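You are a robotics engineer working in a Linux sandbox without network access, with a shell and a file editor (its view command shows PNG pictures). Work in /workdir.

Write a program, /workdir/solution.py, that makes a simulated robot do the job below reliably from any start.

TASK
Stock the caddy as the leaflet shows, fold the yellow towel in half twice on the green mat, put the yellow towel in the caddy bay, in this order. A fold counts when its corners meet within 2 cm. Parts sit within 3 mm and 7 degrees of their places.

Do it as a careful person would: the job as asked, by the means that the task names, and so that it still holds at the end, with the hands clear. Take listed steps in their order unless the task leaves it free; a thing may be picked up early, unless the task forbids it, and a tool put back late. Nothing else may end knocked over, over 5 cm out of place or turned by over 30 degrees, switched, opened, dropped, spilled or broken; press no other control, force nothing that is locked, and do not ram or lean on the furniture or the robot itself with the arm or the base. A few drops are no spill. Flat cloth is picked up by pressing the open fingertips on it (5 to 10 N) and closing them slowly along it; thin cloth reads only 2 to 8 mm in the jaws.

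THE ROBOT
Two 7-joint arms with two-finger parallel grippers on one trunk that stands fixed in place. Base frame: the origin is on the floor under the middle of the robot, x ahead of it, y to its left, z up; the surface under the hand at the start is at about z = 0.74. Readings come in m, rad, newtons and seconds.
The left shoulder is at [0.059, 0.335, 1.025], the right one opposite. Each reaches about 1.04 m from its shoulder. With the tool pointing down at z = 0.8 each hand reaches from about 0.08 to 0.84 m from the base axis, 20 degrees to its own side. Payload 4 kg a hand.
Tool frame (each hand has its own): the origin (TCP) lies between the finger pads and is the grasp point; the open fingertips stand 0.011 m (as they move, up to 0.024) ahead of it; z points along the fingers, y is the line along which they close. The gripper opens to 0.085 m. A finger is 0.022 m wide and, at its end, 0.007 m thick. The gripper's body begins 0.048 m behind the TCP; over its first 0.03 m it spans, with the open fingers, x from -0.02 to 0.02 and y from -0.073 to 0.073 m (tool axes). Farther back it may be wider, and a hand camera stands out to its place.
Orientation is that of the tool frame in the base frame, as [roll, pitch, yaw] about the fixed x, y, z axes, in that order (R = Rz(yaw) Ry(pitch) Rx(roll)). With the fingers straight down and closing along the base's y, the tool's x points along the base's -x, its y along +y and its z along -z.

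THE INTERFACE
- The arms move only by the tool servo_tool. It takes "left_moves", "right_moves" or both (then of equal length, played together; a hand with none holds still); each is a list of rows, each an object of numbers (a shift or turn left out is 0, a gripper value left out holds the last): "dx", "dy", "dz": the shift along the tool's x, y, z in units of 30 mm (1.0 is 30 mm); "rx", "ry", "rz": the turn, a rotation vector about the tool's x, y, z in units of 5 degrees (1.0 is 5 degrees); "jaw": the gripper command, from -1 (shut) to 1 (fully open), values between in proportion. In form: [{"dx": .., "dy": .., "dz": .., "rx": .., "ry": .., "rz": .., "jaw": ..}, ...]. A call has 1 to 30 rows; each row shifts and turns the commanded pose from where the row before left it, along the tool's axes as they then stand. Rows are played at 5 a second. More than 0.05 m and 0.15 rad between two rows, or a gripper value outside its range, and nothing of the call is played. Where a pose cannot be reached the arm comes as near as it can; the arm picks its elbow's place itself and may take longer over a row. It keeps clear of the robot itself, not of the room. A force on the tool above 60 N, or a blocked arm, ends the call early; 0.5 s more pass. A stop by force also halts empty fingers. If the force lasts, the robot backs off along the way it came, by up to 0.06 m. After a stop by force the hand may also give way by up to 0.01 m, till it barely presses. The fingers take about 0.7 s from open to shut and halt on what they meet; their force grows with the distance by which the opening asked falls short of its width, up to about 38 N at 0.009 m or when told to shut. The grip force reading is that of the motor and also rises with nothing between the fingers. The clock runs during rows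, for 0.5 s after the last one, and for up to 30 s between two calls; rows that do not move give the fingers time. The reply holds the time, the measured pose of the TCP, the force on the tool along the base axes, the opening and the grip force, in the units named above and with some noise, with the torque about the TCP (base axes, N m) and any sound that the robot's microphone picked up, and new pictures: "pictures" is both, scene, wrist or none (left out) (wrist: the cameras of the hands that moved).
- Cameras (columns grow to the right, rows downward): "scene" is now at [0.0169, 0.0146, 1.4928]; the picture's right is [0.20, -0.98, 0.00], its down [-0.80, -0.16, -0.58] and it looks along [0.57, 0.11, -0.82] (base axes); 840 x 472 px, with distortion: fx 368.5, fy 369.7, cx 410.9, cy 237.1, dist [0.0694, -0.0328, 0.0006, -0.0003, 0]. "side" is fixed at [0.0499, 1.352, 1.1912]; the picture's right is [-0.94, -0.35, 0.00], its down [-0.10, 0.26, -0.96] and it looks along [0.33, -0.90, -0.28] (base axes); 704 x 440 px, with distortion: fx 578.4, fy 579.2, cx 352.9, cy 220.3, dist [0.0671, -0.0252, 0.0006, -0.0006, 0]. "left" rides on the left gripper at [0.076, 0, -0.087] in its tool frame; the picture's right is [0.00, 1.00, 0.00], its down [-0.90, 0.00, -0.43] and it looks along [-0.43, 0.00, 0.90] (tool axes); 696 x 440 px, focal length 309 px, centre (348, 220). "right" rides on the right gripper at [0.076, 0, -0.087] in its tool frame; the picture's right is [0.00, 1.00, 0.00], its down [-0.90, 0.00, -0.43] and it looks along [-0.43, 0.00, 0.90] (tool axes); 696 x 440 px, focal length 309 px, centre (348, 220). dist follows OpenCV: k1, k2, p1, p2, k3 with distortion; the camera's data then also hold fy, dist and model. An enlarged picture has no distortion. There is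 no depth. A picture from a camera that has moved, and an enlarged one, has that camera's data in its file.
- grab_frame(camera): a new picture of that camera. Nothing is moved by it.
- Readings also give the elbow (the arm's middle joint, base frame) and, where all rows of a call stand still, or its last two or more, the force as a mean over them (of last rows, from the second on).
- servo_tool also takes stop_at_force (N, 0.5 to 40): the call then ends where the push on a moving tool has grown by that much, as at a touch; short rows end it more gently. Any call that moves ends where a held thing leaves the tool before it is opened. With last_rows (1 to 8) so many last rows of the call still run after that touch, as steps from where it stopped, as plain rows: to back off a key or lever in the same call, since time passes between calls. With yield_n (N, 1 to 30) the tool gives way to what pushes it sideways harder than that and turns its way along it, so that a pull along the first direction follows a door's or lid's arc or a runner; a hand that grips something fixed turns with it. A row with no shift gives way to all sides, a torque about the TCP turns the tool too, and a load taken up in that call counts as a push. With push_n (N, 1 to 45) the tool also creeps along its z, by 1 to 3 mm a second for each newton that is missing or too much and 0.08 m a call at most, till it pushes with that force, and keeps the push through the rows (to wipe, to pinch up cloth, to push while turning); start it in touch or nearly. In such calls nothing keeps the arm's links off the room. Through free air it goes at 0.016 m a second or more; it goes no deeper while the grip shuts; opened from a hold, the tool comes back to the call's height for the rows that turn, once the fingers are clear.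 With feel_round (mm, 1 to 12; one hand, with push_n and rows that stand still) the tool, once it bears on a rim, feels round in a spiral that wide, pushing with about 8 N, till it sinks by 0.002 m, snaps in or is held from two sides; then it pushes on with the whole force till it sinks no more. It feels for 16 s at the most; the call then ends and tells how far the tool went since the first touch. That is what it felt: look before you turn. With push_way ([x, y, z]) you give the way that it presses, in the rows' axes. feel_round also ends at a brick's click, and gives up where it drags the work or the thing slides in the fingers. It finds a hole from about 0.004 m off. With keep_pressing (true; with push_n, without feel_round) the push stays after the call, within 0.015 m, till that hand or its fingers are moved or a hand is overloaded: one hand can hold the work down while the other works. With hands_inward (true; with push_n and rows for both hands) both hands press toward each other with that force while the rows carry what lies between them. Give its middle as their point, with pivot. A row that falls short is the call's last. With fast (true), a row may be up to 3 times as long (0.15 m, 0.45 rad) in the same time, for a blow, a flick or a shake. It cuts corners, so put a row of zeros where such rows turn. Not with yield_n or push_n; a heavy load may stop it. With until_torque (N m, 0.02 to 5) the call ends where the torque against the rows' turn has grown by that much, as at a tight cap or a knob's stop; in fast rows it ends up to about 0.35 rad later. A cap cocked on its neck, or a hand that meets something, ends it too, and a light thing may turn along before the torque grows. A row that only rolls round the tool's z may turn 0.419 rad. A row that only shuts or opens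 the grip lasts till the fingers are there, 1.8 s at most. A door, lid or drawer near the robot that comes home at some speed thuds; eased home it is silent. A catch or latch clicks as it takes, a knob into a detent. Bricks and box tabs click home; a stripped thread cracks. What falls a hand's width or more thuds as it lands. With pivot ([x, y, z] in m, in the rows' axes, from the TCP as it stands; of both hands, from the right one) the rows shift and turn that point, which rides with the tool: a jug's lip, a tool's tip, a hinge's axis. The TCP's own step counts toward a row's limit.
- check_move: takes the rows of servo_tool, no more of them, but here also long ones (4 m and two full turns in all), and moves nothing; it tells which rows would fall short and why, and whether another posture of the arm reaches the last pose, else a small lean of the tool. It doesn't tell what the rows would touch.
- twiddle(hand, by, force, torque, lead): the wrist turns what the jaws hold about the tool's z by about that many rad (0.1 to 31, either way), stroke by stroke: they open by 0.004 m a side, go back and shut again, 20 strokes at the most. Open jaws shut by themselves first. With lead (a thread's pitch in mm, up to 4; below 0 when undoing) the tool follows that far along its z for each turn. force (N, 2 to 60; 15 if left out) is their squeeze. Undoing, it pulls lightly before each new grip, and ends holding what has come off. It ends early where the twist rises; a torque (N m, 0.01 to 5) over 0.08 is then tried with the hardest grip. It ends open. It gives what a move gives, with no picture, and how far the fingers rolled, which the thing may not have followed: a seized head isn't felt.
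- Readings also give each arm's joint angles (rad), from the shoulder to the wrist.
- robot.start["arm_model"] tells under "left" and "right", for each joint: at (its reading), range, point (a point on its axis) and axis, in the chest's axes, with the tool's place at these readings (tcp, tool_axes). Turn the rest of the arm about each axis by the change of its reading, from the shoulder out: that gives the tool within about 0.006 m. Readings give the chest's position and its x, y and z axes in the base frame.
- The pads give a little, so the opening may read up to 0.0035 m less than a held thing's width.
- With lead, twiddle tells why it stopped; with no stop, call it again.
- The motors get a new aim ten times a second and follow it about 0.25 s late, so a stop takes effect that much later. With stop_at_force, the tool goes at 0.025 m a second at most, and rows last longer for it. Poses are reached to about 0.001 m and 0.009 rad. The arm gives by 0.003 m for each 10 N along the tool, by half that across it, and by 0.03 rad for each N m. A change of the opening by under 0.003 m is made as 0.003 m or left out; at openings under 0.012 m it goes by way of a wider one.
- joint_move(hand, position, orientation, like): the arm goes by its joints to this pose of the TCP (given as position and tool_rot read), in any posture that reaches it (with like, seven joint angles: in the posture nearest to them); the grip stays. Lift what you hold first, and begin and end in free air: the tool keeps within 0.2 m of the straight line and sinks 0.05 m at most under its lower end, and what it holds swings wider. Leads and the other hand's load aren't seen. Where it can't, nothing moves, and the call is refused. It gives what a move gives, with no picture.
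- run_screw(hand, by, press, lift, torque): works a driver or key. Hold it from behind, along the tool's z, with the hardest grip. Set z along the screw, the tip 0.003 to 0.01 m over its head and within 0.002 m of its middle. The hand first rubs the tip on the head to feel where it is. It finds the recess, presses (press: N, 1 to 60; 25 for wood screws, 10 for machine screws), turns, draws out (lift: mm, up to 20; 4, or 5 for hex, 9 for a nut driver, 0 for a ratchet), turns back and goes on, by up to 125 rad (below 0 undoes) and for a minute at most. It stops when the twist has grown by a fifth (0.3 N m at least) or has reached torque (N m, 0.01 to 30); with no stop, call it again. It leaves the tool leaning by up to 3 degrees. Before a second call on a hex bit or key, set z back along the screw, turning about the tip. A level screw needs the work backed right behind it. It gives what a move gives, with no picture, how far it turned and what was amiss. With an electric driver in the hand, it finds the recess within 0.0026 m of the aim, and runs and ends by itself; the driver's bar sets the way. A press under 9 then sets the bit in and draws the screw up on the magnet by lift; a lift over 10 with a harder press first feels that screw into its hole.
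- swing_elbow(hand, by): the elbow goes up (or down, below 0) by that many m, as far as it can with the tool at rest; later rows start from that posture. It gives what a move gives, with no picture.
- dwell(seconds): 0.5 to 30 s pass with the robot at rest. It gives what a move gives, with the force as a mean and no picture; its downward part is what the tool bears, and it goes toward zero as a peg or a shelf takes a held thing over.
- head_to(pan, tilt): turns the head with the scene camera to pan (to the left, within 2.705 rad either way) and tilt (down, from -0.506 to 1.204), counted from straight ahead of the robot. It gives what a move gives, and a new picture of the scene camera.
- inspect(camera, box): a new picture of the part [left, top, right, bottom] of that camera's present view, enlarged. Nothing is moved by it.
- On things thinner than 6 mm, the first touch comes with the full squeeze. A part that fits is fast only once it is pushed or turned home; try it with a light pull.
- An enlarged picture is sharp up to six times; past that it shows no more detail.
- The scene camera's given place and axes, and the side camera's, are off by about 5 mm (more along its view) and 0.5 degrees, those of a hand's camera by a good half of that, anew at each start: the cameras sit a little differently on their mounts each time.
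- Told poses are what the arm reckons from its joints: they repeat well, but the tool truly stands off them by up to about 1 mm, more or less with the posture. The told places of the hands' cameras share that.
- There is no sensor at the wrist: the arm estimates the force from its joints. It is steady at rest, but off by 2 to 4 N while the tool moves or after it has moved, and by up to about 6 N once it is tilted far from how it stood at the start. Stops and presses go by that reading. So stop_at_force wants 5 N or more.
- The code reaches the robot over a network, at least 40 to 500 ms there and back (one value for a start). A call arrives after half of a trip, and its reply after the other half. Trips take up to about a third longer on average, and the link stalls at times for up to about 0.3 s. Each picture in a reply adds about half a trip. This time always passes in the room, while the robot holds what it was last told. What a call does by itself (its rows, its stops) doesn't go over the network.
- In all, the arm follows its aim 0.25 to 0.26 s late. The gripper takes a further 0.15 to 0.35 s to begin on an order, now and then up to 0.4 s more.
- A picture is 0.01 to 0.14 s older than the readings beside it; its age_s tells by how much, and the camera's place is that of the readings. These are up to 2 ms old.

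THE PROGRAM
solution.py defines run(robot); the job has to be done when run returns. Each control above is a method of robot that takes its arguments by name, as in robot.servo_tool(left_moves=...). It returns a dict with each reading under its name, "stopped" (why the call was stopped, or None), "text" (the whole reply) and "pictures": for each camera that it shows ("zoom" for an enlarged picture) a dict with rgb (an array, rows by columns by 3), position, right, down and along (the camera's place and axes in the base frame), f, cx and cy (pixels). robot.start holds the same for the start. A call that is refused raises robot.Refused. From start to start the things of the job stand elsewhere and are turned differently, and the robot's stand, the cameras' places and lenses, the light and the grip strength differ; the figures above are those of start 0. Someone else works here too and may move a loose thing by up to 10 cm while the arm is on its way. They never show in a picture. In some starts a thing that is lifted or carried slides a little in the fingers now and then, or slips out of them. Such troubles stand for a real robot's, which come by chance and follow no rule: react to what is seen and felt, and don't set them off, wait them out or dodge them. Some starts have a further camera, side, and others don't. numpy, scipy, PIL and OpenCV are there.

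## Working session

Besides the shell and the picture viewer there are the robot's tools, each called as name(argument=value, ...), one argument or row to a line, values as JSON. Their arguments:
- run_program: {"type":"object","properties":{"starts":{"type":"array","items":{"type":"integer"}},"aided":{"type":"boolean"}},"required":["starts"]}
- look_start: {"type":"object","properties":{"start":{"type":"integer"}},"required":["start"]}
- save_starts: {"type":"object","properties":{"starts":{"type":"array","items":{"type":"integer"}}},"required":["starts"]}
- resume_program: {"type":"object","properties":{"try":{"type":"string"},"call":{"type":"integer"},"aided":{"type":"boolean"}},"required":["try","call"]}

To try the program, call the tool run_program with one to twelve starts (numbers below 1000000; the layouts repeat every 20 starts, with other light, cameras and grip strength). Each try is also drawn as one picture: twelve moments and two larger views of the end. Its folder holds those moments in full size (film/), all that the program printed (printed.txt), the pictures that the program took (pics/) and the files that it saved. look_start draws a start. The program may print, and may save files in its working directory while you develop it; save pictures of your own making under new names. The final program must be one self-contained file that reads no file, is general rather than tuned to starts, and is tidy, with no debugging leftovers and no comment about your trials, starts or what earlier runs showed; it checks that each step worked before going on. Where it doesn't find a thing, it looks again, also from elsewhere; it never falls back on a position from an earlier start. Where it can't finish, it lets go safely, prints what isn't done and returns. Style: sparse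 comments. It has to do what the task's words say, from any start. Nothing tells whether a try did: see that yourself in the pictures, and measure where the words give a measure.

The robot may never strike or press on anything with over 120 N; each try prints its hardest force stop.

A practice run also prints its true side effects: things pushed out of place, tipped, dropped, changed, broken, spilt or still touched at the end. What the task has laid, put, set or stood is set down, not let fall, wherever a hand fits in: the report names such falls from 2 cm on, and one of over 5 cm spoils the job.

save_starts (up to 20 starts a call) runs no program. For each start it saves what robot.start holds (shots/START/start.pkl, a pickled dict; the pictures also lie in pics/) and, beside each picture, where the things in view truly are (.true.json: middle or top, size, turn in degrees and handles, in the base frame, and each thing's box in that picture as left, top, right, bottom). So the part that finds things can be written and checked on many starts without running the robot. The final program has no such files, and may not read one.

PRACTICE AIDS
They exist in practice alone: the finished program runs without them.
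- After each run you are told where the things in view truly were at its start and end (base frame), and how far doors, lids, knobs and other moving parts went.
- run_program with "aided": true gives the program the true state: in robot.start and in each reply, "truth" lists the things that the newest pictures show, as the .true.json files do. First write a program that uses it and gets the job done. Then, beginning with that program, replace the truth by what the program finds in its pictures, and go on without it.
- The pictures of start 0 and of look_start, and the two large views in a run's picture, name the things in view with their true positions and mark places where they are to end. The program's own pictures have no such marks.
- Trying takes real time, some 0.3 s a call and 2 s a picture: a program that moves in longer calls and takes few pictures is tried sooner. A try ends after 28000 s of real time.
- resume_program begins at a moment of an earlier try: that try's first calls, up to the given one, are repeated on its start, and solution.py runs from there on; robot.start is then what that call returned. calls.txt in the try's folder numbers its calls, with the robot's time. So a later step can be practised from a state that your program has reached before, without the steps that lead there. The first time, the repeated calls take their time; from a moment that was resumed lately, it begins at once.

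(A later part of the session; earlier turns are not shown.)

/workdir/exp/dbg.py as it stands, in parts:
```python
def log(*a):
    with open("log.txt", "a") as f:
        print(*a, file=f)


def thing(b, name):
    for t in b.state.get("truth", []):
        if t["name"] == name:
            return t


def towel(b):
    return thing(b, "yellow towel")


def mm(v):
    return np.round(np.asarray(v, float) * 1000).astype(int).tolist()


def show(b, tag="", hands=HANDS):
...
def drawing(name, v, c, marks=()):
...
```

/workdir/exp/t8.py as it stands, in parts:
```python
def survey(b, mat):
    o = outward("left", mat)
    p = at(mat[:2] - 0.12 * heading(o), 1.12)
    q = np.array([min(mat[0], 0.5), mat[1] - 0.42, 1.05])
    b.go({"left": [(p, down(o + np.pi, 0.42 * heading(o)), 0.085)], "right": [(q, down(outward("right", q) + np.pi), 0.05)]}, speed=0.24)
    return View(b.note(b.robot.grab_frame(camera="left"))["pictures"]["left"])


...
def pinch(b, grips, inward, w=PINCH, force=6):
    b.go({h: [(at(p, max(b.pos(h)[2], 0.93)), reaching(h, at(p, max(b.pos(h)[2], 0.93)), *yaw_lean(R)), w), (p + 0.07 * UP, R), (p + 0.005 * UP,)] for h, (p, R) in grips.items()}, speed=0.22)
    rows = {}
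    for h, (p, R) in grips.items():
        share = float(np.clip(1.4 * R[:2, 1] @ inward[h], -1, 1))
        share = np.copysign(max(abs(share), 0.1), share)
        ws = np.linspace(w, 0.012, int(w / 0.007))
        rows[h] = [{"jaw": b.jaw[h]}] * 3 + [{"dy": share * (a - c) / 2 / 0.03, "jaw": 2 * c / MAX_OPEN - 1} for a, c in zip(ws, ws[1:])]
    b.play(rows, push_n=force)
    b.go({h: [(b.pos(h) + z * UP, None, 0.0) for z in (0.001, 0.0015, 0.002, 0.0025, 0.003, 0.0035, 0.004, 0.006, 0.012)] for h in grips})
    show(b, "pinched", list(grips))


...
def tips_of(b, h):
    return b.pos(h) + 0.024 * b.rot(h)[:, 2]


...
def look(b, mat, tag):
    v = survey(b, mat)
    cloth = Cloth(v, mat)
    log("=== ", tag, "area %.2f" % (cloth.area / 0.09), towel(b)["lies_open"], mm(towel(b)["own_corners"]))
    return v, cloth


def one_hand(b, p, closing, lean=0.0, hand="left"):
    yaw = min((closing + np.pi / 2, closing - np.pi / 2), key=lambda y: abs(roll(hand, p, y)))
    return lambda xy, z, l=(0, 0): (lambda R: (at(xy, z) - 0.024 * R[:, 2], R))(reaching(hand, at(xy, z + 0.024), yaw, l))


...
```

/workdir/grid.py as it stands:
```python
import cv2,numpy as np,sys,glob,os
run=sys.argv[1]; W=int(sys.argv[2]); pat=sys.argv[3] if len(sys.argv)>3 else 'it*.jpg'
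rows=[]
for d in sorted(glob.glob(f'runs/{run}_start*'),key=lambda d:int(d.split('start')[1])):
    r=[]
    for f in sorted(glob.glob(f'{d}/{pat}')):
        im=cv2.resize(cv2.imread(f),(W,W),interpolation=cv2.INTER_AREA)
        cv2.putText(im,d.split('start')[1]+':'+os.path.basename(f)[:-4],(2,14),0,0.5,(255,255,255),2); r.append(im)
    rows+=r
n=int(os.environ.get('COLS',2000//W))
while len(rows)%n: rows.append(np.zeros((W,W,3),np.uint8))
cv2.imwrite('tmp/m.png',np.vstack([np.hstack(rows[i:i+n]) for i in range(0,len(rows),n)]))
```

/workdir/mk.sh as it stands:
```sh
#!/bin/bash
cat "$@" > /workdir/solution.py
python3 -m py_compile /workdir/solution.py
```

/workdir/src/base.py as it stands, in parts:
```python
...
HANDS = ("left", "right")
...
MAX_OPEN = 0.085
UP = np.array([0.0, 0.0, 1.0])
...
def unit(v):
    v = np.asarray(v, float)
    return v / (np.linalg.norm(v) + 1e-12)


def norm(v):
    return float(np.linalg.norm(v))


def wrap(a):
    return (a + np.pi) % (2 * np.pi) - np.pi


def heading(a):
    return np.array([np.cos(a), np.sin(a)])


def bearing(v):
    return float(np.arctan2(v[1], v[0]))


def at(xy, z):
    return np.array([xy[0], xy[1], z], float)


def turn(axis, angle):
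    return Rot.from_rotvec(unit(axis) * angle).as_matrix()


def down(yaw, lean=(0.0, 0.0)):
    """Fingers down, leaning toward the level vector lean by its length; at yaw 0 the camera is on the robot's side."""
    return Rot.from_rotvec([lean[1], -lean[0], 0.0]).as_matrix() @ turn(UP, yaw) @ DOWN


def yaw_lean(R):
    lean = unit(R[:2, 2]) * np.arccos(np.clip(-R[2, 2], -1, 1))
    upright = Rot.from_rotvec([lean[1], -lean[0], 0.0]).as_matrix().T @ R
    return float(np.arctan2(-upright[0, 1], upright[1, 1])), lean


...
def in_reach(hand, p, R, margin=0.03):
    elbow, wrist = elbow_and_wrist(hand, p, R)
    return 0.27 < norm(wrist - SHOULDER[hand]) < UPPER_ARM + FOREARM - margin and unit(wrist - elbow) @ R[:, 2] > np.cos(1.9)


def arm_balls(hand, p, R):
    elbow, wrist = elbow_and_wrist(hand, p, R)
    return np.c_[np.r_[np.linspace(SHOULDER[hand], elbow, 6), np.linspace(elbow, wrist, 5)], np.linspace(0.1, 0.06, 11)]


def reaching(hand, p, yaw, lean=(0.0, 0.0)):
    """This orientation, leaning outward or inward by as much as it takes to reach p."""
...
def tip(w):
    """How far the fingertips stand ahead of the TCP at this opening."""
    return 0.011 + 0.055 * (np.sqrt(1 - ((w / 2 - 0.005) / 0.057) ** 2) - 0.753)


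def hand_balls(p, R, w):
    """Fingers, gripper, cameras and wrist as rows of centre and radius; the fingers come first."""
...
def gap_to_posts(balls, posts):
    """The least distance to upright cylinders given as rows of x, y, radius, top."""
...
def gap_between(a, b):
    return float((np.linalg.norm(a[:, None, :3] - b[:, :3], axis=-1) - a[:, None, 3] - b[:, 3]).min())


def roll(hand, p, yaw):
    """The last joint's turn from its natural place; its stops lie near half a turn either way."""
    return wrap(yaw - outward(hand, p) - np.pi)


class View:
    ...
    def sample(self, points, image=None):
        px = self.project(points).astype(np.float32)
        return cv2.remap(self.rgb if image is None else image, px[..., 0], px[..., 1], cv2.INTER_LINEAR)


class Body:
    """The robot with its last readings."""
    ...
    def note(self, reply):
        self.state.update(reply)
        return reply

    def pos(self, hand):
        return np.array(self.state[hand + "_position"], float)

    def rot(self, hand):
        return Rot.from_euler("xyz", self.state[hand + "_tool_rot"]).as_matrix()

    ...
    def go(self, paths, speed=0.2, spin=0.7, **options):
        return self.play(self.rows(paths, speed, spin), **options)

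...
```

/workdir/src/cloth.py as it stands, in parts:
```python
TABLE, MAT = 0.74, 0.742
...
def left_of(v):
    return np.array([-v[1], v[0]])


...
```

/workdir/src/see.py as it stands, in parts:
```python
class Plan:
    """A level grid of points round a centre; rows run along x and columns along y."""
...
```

```bash
cd /workdir && python3 grid.py 014 200; for s in 0 1 2 3 4 5 6 7 8 9 10 11; do echo "## $s"; awk '/^===/{printf " | %s %s:",$2,$5} /^taut/{printf " L%s b%s sw%s",$2,$4,$6} /^plan/{printf " c%s %s",$3,$4} /MISSED/{printf " MISSED"} /out of reach/{printf " REACH"} /left the tool/{printf " LEFT"} /passed its limit/{printf " F60"}' runs/014_start$s/log.txt; done | tr -d '\n' | sed 's/##/\n/g; s/False//g'
```

```text
 0 | 0 0.24: | 1 0.37: c0.76  L0.362 b1 sw23 | 2 0.48: c1.12  L0.224 b-1 sw44 | 3 0.46: c1.67  L0.263 b-1 sw-10 | 4 0.64: c1.69  L0.224 b1 sw82 | 5 0.84: c1.42 plain L0.238 b-1 sw-7 | F1 0.44: | F2 0.25: REACH REACH | BAY 159,:
 1 | 0 0.24: | 1 0.25: c0.89  LEFT L0.275 b1 sw29 LEFT | 2 0.33: c2.33  L0.264 b-1 sw105 | 3 0.45: c1.46  L0.283 b-1 sw-9 REACH | 4 0.5: c1.23  L0.221 b1 sw67 | 5 0.62: c1.30  L0.277 b-1 sw94 REACH
 2 | 0 0.19: | 1 0.28: c0.82  L0.304 b1 sw15 | 2 0.45: c0.96  L0.237 b-1 sw47 | 3 0.56: c1.49 plain L0.250 b1 sw85 | F1 0.28: | F2 0.28: REACH REACH F60 | BAY -119,:
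 3 | 0 0.25: | 1 0.33: c0.75  L0.300 b1 sw41 | 2 0.43: c2.11  L0.232 b-1 sw-60 | 3 0.74: c0.65  L0.298 b1 sw11 | 4 0.86: c0.61  L0.303 b-1 sw2 REACH | 5 0.9: c0.73 flipped L0.312 b-1 sw-1 | F1 0.41: | F2 0.22: REACH REACH REACH | BAY -69,:
 4 | 0 0.2: | 1 0.3: c1.99  L0.188 b-1 sw95 | 2 0.56: c2.05  MISSED | 3 0.56: c2.04  L0.235 b-1 sw-91 | 4 0.79: c1.01 plain L0.252 b-1 sw-6 | F1 0.4: | F2 0.22: REACH REACH F60 | BAY 12,:
 5 | 0 0.26: | 1 0.37: c0.73  MISSED | 2 0.38: c0.73  L0.199 b1 sw39 | 3 0.76: c1.18  L0.304 b-1 sw-85 | 4 0.82: c0.64 flipped L0.307 b1 sw6 | F1 0.47: | F2 0.3: | BAY -243,:
 6 | 0 0.24: | 1 0.4: c0.70  LEFT L0.337 b-1 sw2 LEFT | 2 0.41: c2.73  L0.266 b1 sw107 | 3 0.53: c1.35  L0.236 b-1 sw-44 | 4 0.87: c0.60 plain L0.302 b1 sw-0 | F1 0.46: REACH | F2 0.28: REACH REACH REACH F60 | BAY -93,:
 7 | 0 0.28: | 1 0.41: c0.64  L0.391 b-1 sw15 | 2 0.43: c0.78  L0.276 b1 sw33 | 3 0.92: c0.64  L0.272 b1 sw2 | 4 0.86: c0.60 flipped L0.284 b1 sw1 | F1 0.43: REACH | F2 0.3: REACH REACH REACH | BAY -10,:
 8 | 0 0.24: | 1 0.34: c0.85  L0.261 b1 sw44 | 2 0.26: c0.90  L0.236 b1 sw2 F60 F60 | 3 0.3: c0.68  L0.242 b1 sw5 | 4 0.56: c0.61  L0.253 b1 sw-0 | 5 0.6: c0.71  L0.275 b-1 sw31
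 9 | 0 0.27: | 1 0.28: c0.75  LEFT L0.300 b1 sw34 LEFT | 2 0.25: c1.65  L0.239 b1 sw-73 | 3 0.33: c0.73  L0.249 b-1 sw-29 | 4 0.42: c0.67  L0.316 b-1 sw4 | 5 0.42: c0.74  L0.258 b1 sw51
 10 | 0 0.2: | 1 0.3: c0.67  L0.224 b1 sw32 | 2 0.59: c0.72  L0.266 b1 sw0 | 3 0.76: c0.83 plain L0.266 b1 sw-2 | F1 0.38: REACH | F2 0.29: REACH REACH REACH | BAY -75,:
 11 | 0 0.26: | 1 0.35: c0.66  L0.330 b-1 sw4 | 2 0.48: c0.88  L0.252 b1 sw49 | 3 0.43: c1.88  L0.297 b1 sw80 | 4 0.5: c0.64  L0.360 b1 sw4 | 5 0.5: c0.73  L0.373 b1 sw3
```

View /workdir/tmp/m.png

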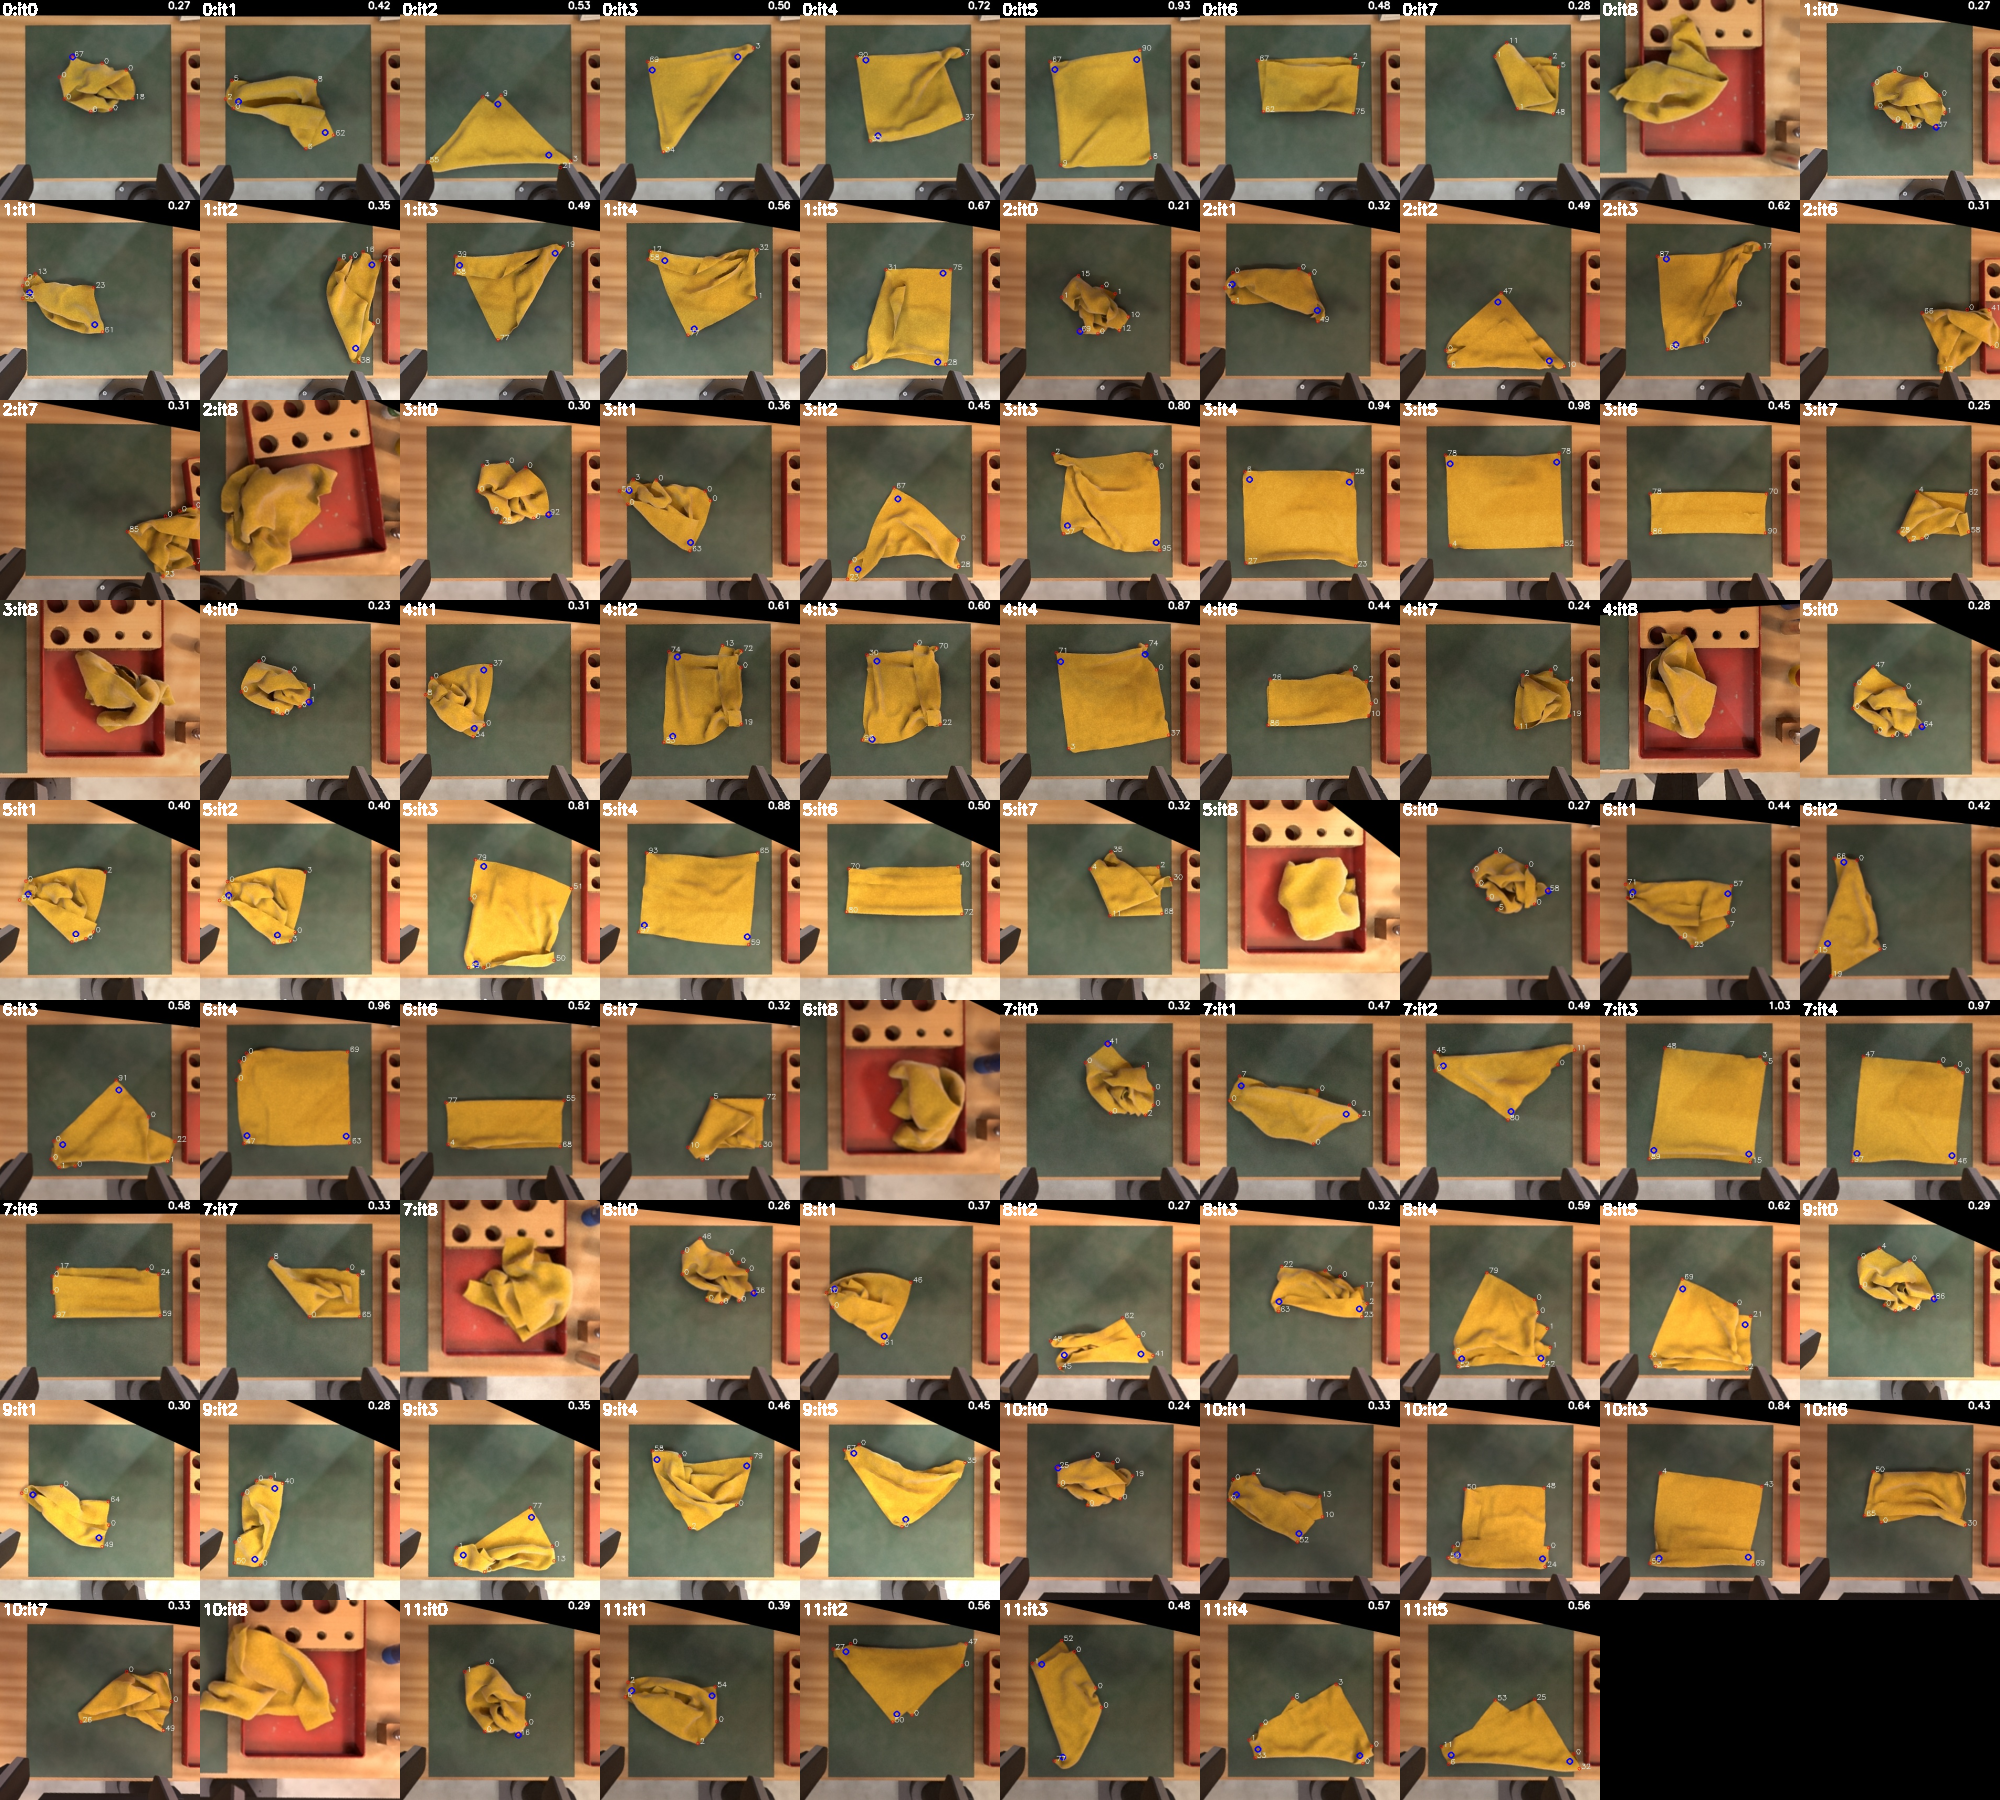

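```bash
cd /workdir && for s in 0 3 4 5 6 7 10; do echo "## $s"; awk '/^plan.*(plain|flipped)/{f=1} /^===  F2/{f=0} f' runs/014_start$s/log.txt | grep -v "stopped in row" | awk '/^(held|plan|===|fold2)/{print} /^(laid|folded|taut) /{t=$1;n=3;s="";next} n>0{n--; if($1=="towel"){sub(/^ *towel/,""); print t, s, $0} else s=s" "$2$3$4 (t=="taut"? " F"$10$11$12:"")}' | cut -c1-220; done; python3 - <<'E'
import cv2,numpy as np
cv2.imwrite('tmp/m.png',np.vstack([np.hstack([cv2.resize(cv2.imread(f'runs/014_start{s}/it6.jpg')[60:320],None,fx=1.5,fy=1.5,interpolation=cv2.INTER_CUBIC) for s in r]) for r in ((0,3,4),(5,6,7))]))
E
```

```text
## 0
plan cost 1.42 plain
held {'left': (36, -10), 'right': (36, 27)} apart 222
laid  [454,440,815] [453,200,811]  [[455, 192, 777], [464, 420, 785], [719, 422, 756], [715, 186, 757]] 0.76 0.807
folded  [682,420,776] [679,180,775]  [[676, 171, 742], [692, 400, 746], [715, 423, 756], [714, 188, 758]] 0.44 0.771
===  F1 area 0.48 0.44 [[674, 172, 743], [703, 395, 744], [718, 424, 747], [714, 187, 758]]
fold2 inset 63 from [627, 352] to [618, 220]
## 3
plan cost 0.73 flipped
held {'left': (38, -11), 'right': (38, 11)} apart 304
laid  [594,428,813] [596,117,814]  [[384, 109, 743], [581, 115, 754], [585, 432, 750], [393, 419, 753]] 0.74 0.803
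folded  [424,416,775] [424,109,776]  [[412, 100, 747], [467, 102, 748], [461, 424, 745], [421, 414, 750]] 0.39 0.766
===  F1 area 0.45 0.41 [[411, 100, 743], [463, 102, 747], [461, 424, 745], [417, 418, 747]]
fold2 inset 50 from [443, 371] to [442, 136]
## 4
plan cost 1.01 plain
held {'left': (39, -6), 'right': (34, 19)} apart 233
laid  [403,398,815] [407,143,812]  [[616, 101, 744], [625, 386, 754], [442, 393, 755], [447, 152, 787]] 0.68 0.807
folded  [586,366,777] [586,113,775]  [[601, 87, 744], [588, 374, 751], [545, 362, 745], [612, 120, 743]] 0.36 0.773
===  F1 area 0.44 0.4 [[601, 87, 745], [588, 374, 749], [543, 360, 745], [621, 124, 743]]
fold2 inset 49 from [496, 305] to [527, 126]
## 5
plan cost 0.64 flipped
held {'left': (36, -11), 'right': (36, 9)} apart 296
laid  [355,276,814] [356,-26,813]  [[351, 286, 776], [569, 277, 743], [600, -36, 743], [348, -37, 775]] 0.84 0.803
folded  [549,271,776] [550,-31,776]  [[535, 281, 748], [568, 277, 743], [594, -36, 743], [536, -42, 747]] 0.48 0.765
===  F1 area 0.50 0.47 [[548, 280, 751], [577, 279, 743], [594, -36, 743], [539, -39, 753]]
fold2 inset 48 from [523, 231] to [526, -3]
## 6
plan cost 0.60 plain
held {'left': (36, -8), 'right': (35, 11)} apart 284
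laid  [594,424,814] [596,126,815]  [[593, 417, 791], [370, 426, 767], [359, 111, 743], [590, 119, 776]] 0.82 0.806
folded  [400,417,776] [400,121,776]  [[401, 410, 753], [372, 426, 756], [363, 109, 743], [412, 115, 745]] 0.49 0.769
===  F1 area 0.52 0.46 [[382, 414, 750], [365, 427, 747], [363, 109, 743], [405, 115, 747]]
fold2 inset 55 from [420, 367] to [428, 149]
## 7
plan cost 0.60 flipped
held {'left': (37, -12), 'right': (35, 11)} apart 273
laid  [355,466,814] [357,188,813]  [[606, 456, 743], [563, 180, 747], [356, 180, 743], [348, 474, 751]] 0.77 0.802
folded  [550,457,776] [550,179,777]  [[592, 455, 743], [562, 180, 743], [500, 172, 747], [510, 465, 748]] 0.43 0.765
===  F1 area 0.48 0.43 [[592, 455, 743], [563, 179, 743], [499, 173, 747], [517, 466, 747]]
fold2 inset 52 from [556, 408] to [540, 210]
## 10
plan cost 0.83 plain
held {'left': (25, -28), 'right': (37, 14)} apart 255
laid  [545,407,813] [545,147,814]  [[350, 351, 743], [427, 137, 743], [545, 132, 802], [558, 409, 788]] 0.59 0.816
folded  [424,378,776] [423,114,776]  [[387, 339, 743], [499, 117, 743], [423, 100, 764], [438, 379, 753]] 0.35 0.777
===  F1 area 0.43 0.38 [[387, 339, 743], [499, 117, 743], [389, 101, 758], [438, 377, 758]]
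fold2 inset 63 from [425, 296] to [445, 144]
```

View /workdir/tmp/m.png

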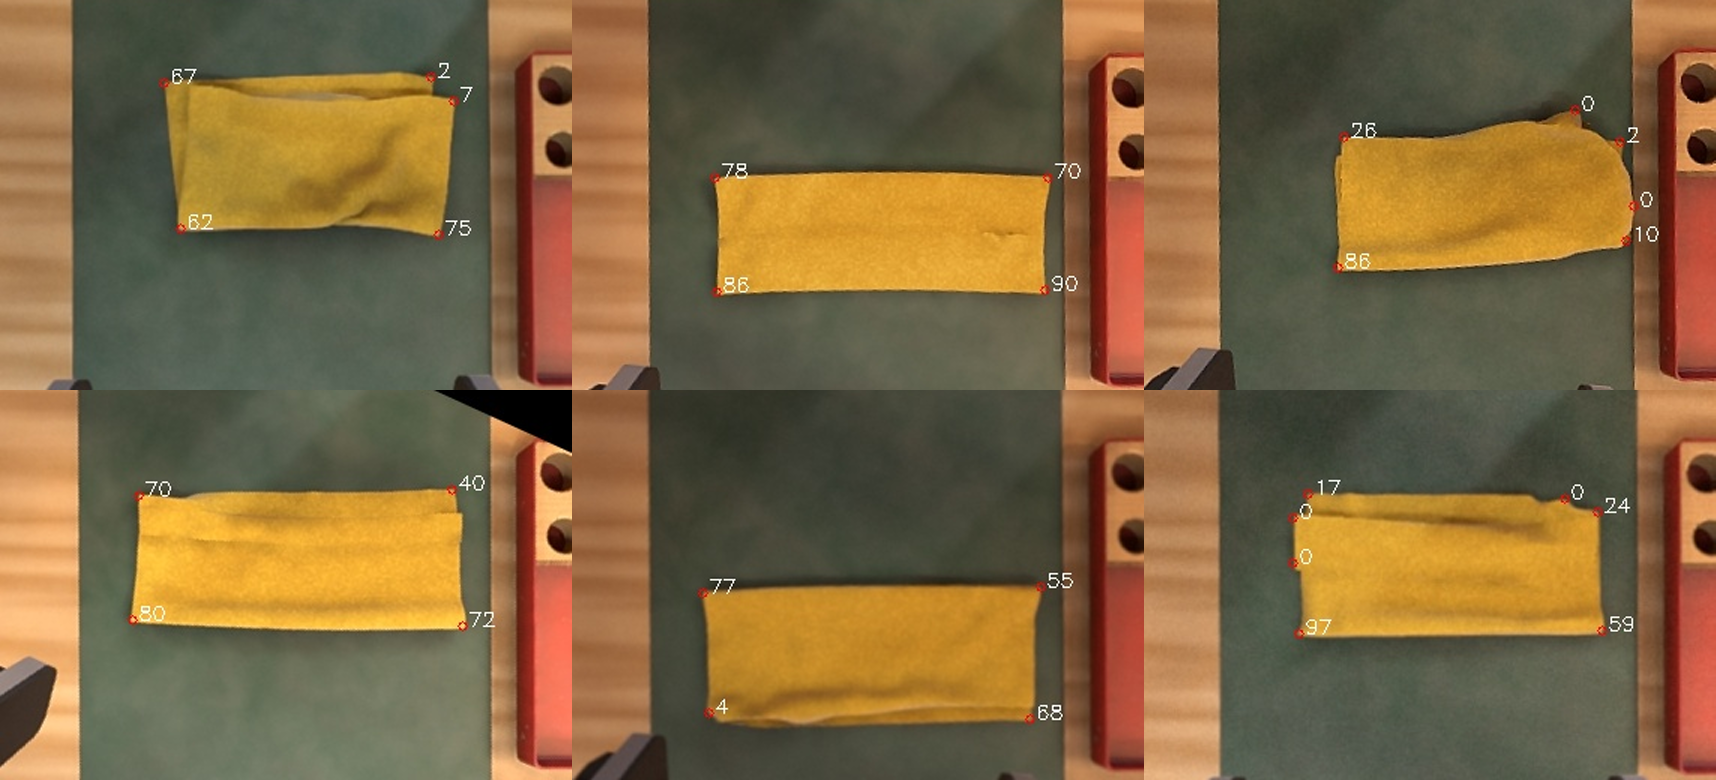

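```bash
cd /workdir && for s in 3 5 6 7; do grep -A2 "^folded2" runs/014_start$s/log.txt | tail -1; done; grep grab runs/014_start3/calls.txt runs/014_start6/calls.txt | tr '\n' ' '
python3 - <<'E'
s=open('exp/t8.py').read()
open('exp/t9.py','w').write(s[:s.index('def one_hand')])
E
cat > exp/e9.py <<'E'


def spine_grips(P, closing, posts):
    ways = {}
    for h in HANDS:
        ways[h] = []
        for yaw in (closing + np.pi / 2, closing - np.pi / 2):
            for lean in np.arange(-0.5, 0.9, 0.05):
                R = down(yaw, -lean * heading(yaw))
                p = at(P[h], MAT + 0.002 + 0.011 * abs(np.sin(lean))) - tip(0.04) * R[:, 2]
                balls = hand_balls(p, R, 0.04)
                if in_reach(h, p, R) and in_reach(h, p + 0.07 * UP, R) and gap_to_posts(balls, posts) > 0.008:
                    ways[h].append((lean ** 2 + 0.01 * abs(roll(h, p, yaw)), p, R, np.r_[balls, arm_balls(h, p, R)]))
    for cost, f, g in sorted(((f[0] + g[0], f, g) for f in ways["left"] for g in ways["right"]), key=lambda t: t[0]):
        if gap_between(f[3], g[3]) > 0.03:
            log("grips", [(np.degrees(yaw_lean(x[2])[0]).round(), np.degrees(yaw_lean(x[2])[1]).round()) for x in (f, g)])
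            return {"left": f[1:3], "right": g[1:3]}


def spine_op(b, grips, length, end, way, tag, z=MAT, inward=None, w=0.04, drag=0.02):
    """Lift by the pinched line and lay it with that line at end, travelling along way."""
    pinch(b, grips, inward or {h: np.zeros(2) for h in HANDS}, w)
    tips = {h: tips_of(b, h) for h in HANDS}
    e = (tips["left"] - tips["right"])[:2]
    mid, half = (tips["left"] + tips["right"])[:2] / 2, norm(e) / 2
    swing = min((wrap(bearing(s * left_of(way)) - bearing(e)) for s in (1, -1)), key=lambda a: abs(a + 0.3))
    yaws = {h: yaw_lean(b.rot(h)) for h in HANDS}

    def pose(xy, z, share=1.0):
        out = {}
        for h, s in zip(HANDS, (1, -1)):
            q = at(xy + s * half * heading(bearing(e) + share * swing), z)
            l = (turn(UP, share * swing) @ at(yaws[h][1], 0))[:2] * (1 - (0.8 if half > 0.1 else 0) * share)
            R = reaching(h, q + 0.024 * UP, yaws[h][0] + share * swing, l)
            out[h] = (q - 0.024 * R[:, 2], R)
        return out

    def path(*steps):
        return {h: [s[h] for s in steps] for h in HANDS}

    hang = end - (length + drag) * way
    top = MAT + length + 0.06
    b.go(path(pose(mid, top, 0), *[pose(mid + (hang - mid) * k, top, k) for k in (0.25, 0.5, 0.75, 1)]), speed=0.1, spin=0.5)
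    r = b.note(b.robot.dwell(seconds=1.0))
    r = b.go(path(pose(hang, z + length + 0.005)), speed=0.1, pictures="scene")
    show(b, "hang")
    b.go(path(pose(end - (0.03 + drag) * way, z + 0.04), pose(end - drag / 2 * way, z + 0.014), pose(end, z + 0.01)), speed=0.08)
    show(b, "laid")
    P = {h: b.pos(h) for h in HANDS}
    b.go({h: [(P[h] + at(0.004 * k * way, 0), None, 0.012 * k) for k in (1, 2, 3)] + [(P[h] + at(0.013 * way, 0.002),), (P[h] + at(0.02 * way, 0.04),), (P[h] + at(0.02 * way, 0.16), reaching(h, P[h] + at(0.02 * way, 0.16), *yaw_lean(b.rot(h))))] for h in HANDS}, speed=0.1)
    b.go({h: [(b.pos(h) + [0, s * 0.08, 0.02], reaching(h, b.pos(h) + [0, s * 0.08, 0.02], *yaw_lean(b.rot(h))))] for h, s in zip(HANDS, (1, -1))})


def run(robot):
    b = Body(robot)
    c = np.array(thing(b, "tractor caddy")["centre"])
    mat = c + [0.025, 0.345, 0]
    posts = [(c[0] + dx, c[1] + 0.09, 0.022, 0.775) for dx in np.arange(-0.14, 0.15, 0.02)]
    X, Y = np.eye(2)
    cs = np.array(towel(b)["own_corners"])[:, :2]
    cs = cs[np.argsort(-cs[:, 1])]
    l, r = cs[:2].mean(0), cs[2:].mean(0)
    e = unit(l - r)
    length = (norm(cs[0] - cs[1]) + norm(cs[2] - cs[3])) / 4
    spine_op(b, spine_grips({"left": l - 0.016 * e, "right": r + 0.016 * e}, bearing(e) + np.pi / 2, posts), length - 0.02, mat[:2] + [-0.03, -0.11], -Y, "a")
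    v, cloth = look(b, mat, "F1")
    drawing("it6", v, cloth)
    (cx, cy), (a1, a2), ang = cv2.minAreaRect((cloth.rim * 1000).astype(np.float32))
    e = heading(np.radians(ang + (0 if a1 < a2 else 90)))
    e *= np.sign(e[1])
    m = np.array([cx, cy]) / 1000
    across = cloth.rim[np.abs((cloth.rim - m) @ left_of(e)) < 0.02] @ e - m @ e
    spine_op(b, spine_grips({"left": m + (across.max() - 0.022) * e, "right": m + (across.min() + 0.02) * e}, bearing(e) + np.pi / 2, posts), max(a1, a2) / 2000 - 0.02, mat[:2] + [-0.08, -0.04], -X, "b")
    v, cloth = look(b, mat, "F2")
    drawing("it7", v, cloth)
    lo, hi = np.percentile(cloth.rim, [8, 92], axis=0)
    bay = c[:2] - [0.056, 0]
    spine_op(b, spine_grips({"left": [lo[0] + 0.022, hi[1] - 0.02], "right": [lo[0] + 0.022, lo[1] + 0.02]}, 0.0, posts), hi[0] - lo[0] - 0.04, bay - [0.045, 0], -X, "c", 0.748, {h: X for h in HANDS})
    v = survey(b, mat - [0, 0.15, 0])
    log("=== BAY", towel(b)["lies_open"], mm(towel(b)["own_corners"]))
    cv2.imwrite("it8.jpg", v.sample(Plan(bay, 0.19, 0.001, 0.75).points)[::-1, ::-1, ::-1])
E
python3 - <<'E'
s=open('/workdir/exp/t9.py').read()
s=s.replace('''        share = np.copysign(max(abs(share), 0.1), share)
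''','').replace('''"jaw": 2 * c / MAX_OPEN - 1} for a, c in zip(ws, ws[1:])]''','''"jaw": 2 * c / MAX_OPEN - 1} for a, c in zip(ws, ws[1:])]''')
s=s.replace('''    b.go({h: [(at(p, max(b.pos(h)[2], 0.93)), reaching(h, at(p, max(b.pos(h)[2], 0.93)), *yaw_lean(R)), w), (p + 0.07 * UP, R), (p + 0.005 * UP,)] for h, (p, R) in grips.items()}, speed=0.22)''',
'''    over = {h: at(p[:2] + [0, 0.05 * (h == "left") - 0.025], 0.93) for h, (p, R) in grips.items()}
    b.go({h: [(over[h], reaching(h, over[h], *yaw_lean(R)), w), (p + 0.07 * UP, R), (p + 0.005 * UP,)] for h, (p, R) in grips.items()}, speed=0.22)''')
open('/workdir/exp/t9.py','w').write(s)
E
./mk.sh src/base.py src/see.py src/cloth.py exp/dbg.py exp/t9.py exp/e9.py; grep "^===" runs/014_start3/log.txt
```

```text
    towel [[411, 100, 743], [460, 100, 748], [463, 149, 758], [424, 254, 750]] 0.23 0.782
    towel [[557, 11, 794], [630, 117, 758], [595, -36, 743], [539, -38, 755]] 0.29 0.794
    towel [[387, 173, 757], [358, 301, 745], [363, 109, 743], [405, 116, 746]] 0.28 0.783
    towel [[614, 418, 749], [563, 179, 743], [502, 172, 747], [512, 233, 775]] 0.3 0.786
runs/014_start3/calls.txt:2 5.7 s grab_frame runs/014_start3/calls.txt:10 30.0 s grab_frame runs/014_start3/calls.txt:20 64.4 s grab_frame runs/014_start3/calls.txt:30 95.0 s grab_frame runs/014_start3/calls.txt:40 128.3 s grab_frame runs/014_start3/calls.txt:50 160.1 s grab_frame runs/014_start3/calls.txt:62 198.5 s grab_frame runs/014_start3/calls.txt:69 216.2 s grab_frame runs/014_start3/calls.txt:77 235.7 s grab_frame runs/014_start6/calls.txt:2 5.8 s grab_frame runs/014_start6/calls.txt:10 29.2 s grab_frame runs/014_start6/calls.txt:20 61.3 s grab_frame runs/014_start6/calls.txt:30 96.7 s grab_frame runs/014_start6/calls.txt:40 128.1 s grab_frame runs/014_start6/calls.txt:52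 163.7 s grab_frame runs/014_start6/calls.txt:59 182.3 s grab_frame runs/014_start6/calls.txt:67 202.6 s grab_frame ===  0 area 0.30 0.25 [[490, 266, 743], [498, 161, 782], [457, 155, 785], [597, 281, 743]]
===  1 area 0.36 0.33 [[446, 287, 748], [562, 476, 752], [525, 514, 752], [529, 308, 743]]
===  2 area 0.45 0.43 [[382, 133, 743], [540, 301, 743], [278, 436, 753], [479, 248, 743]]
===  3 area 0.80 0.74 [[359, 113, 752], [634, 133, 743], [629, 414, 758], [407, 389, 749]]
===  4 area 0.94 0.86 [[312, 124, 743], [579, 128, 743], [586, 441, 743], [328, 422, 743]]
===  5 area 0.98 0.9 [[371, 104, 743], [608, 112, 743], [607, 436, 746], [371, 420, 753]]
===  F1 area 0.45 0.41 [[411, 100, 743], [463, 102, 747], [461, 424, 745], [417, 418, 747]]
===  F2 area 0.25 0.22 [[411, 100, 743], [461, 100, 747], [457, 135, 761], [427, 248, 751]]
=== BAY 0.16 [[425, -69, 747], [486, -46, 745], [425, -36, 745], [420, -103, 750]]
```

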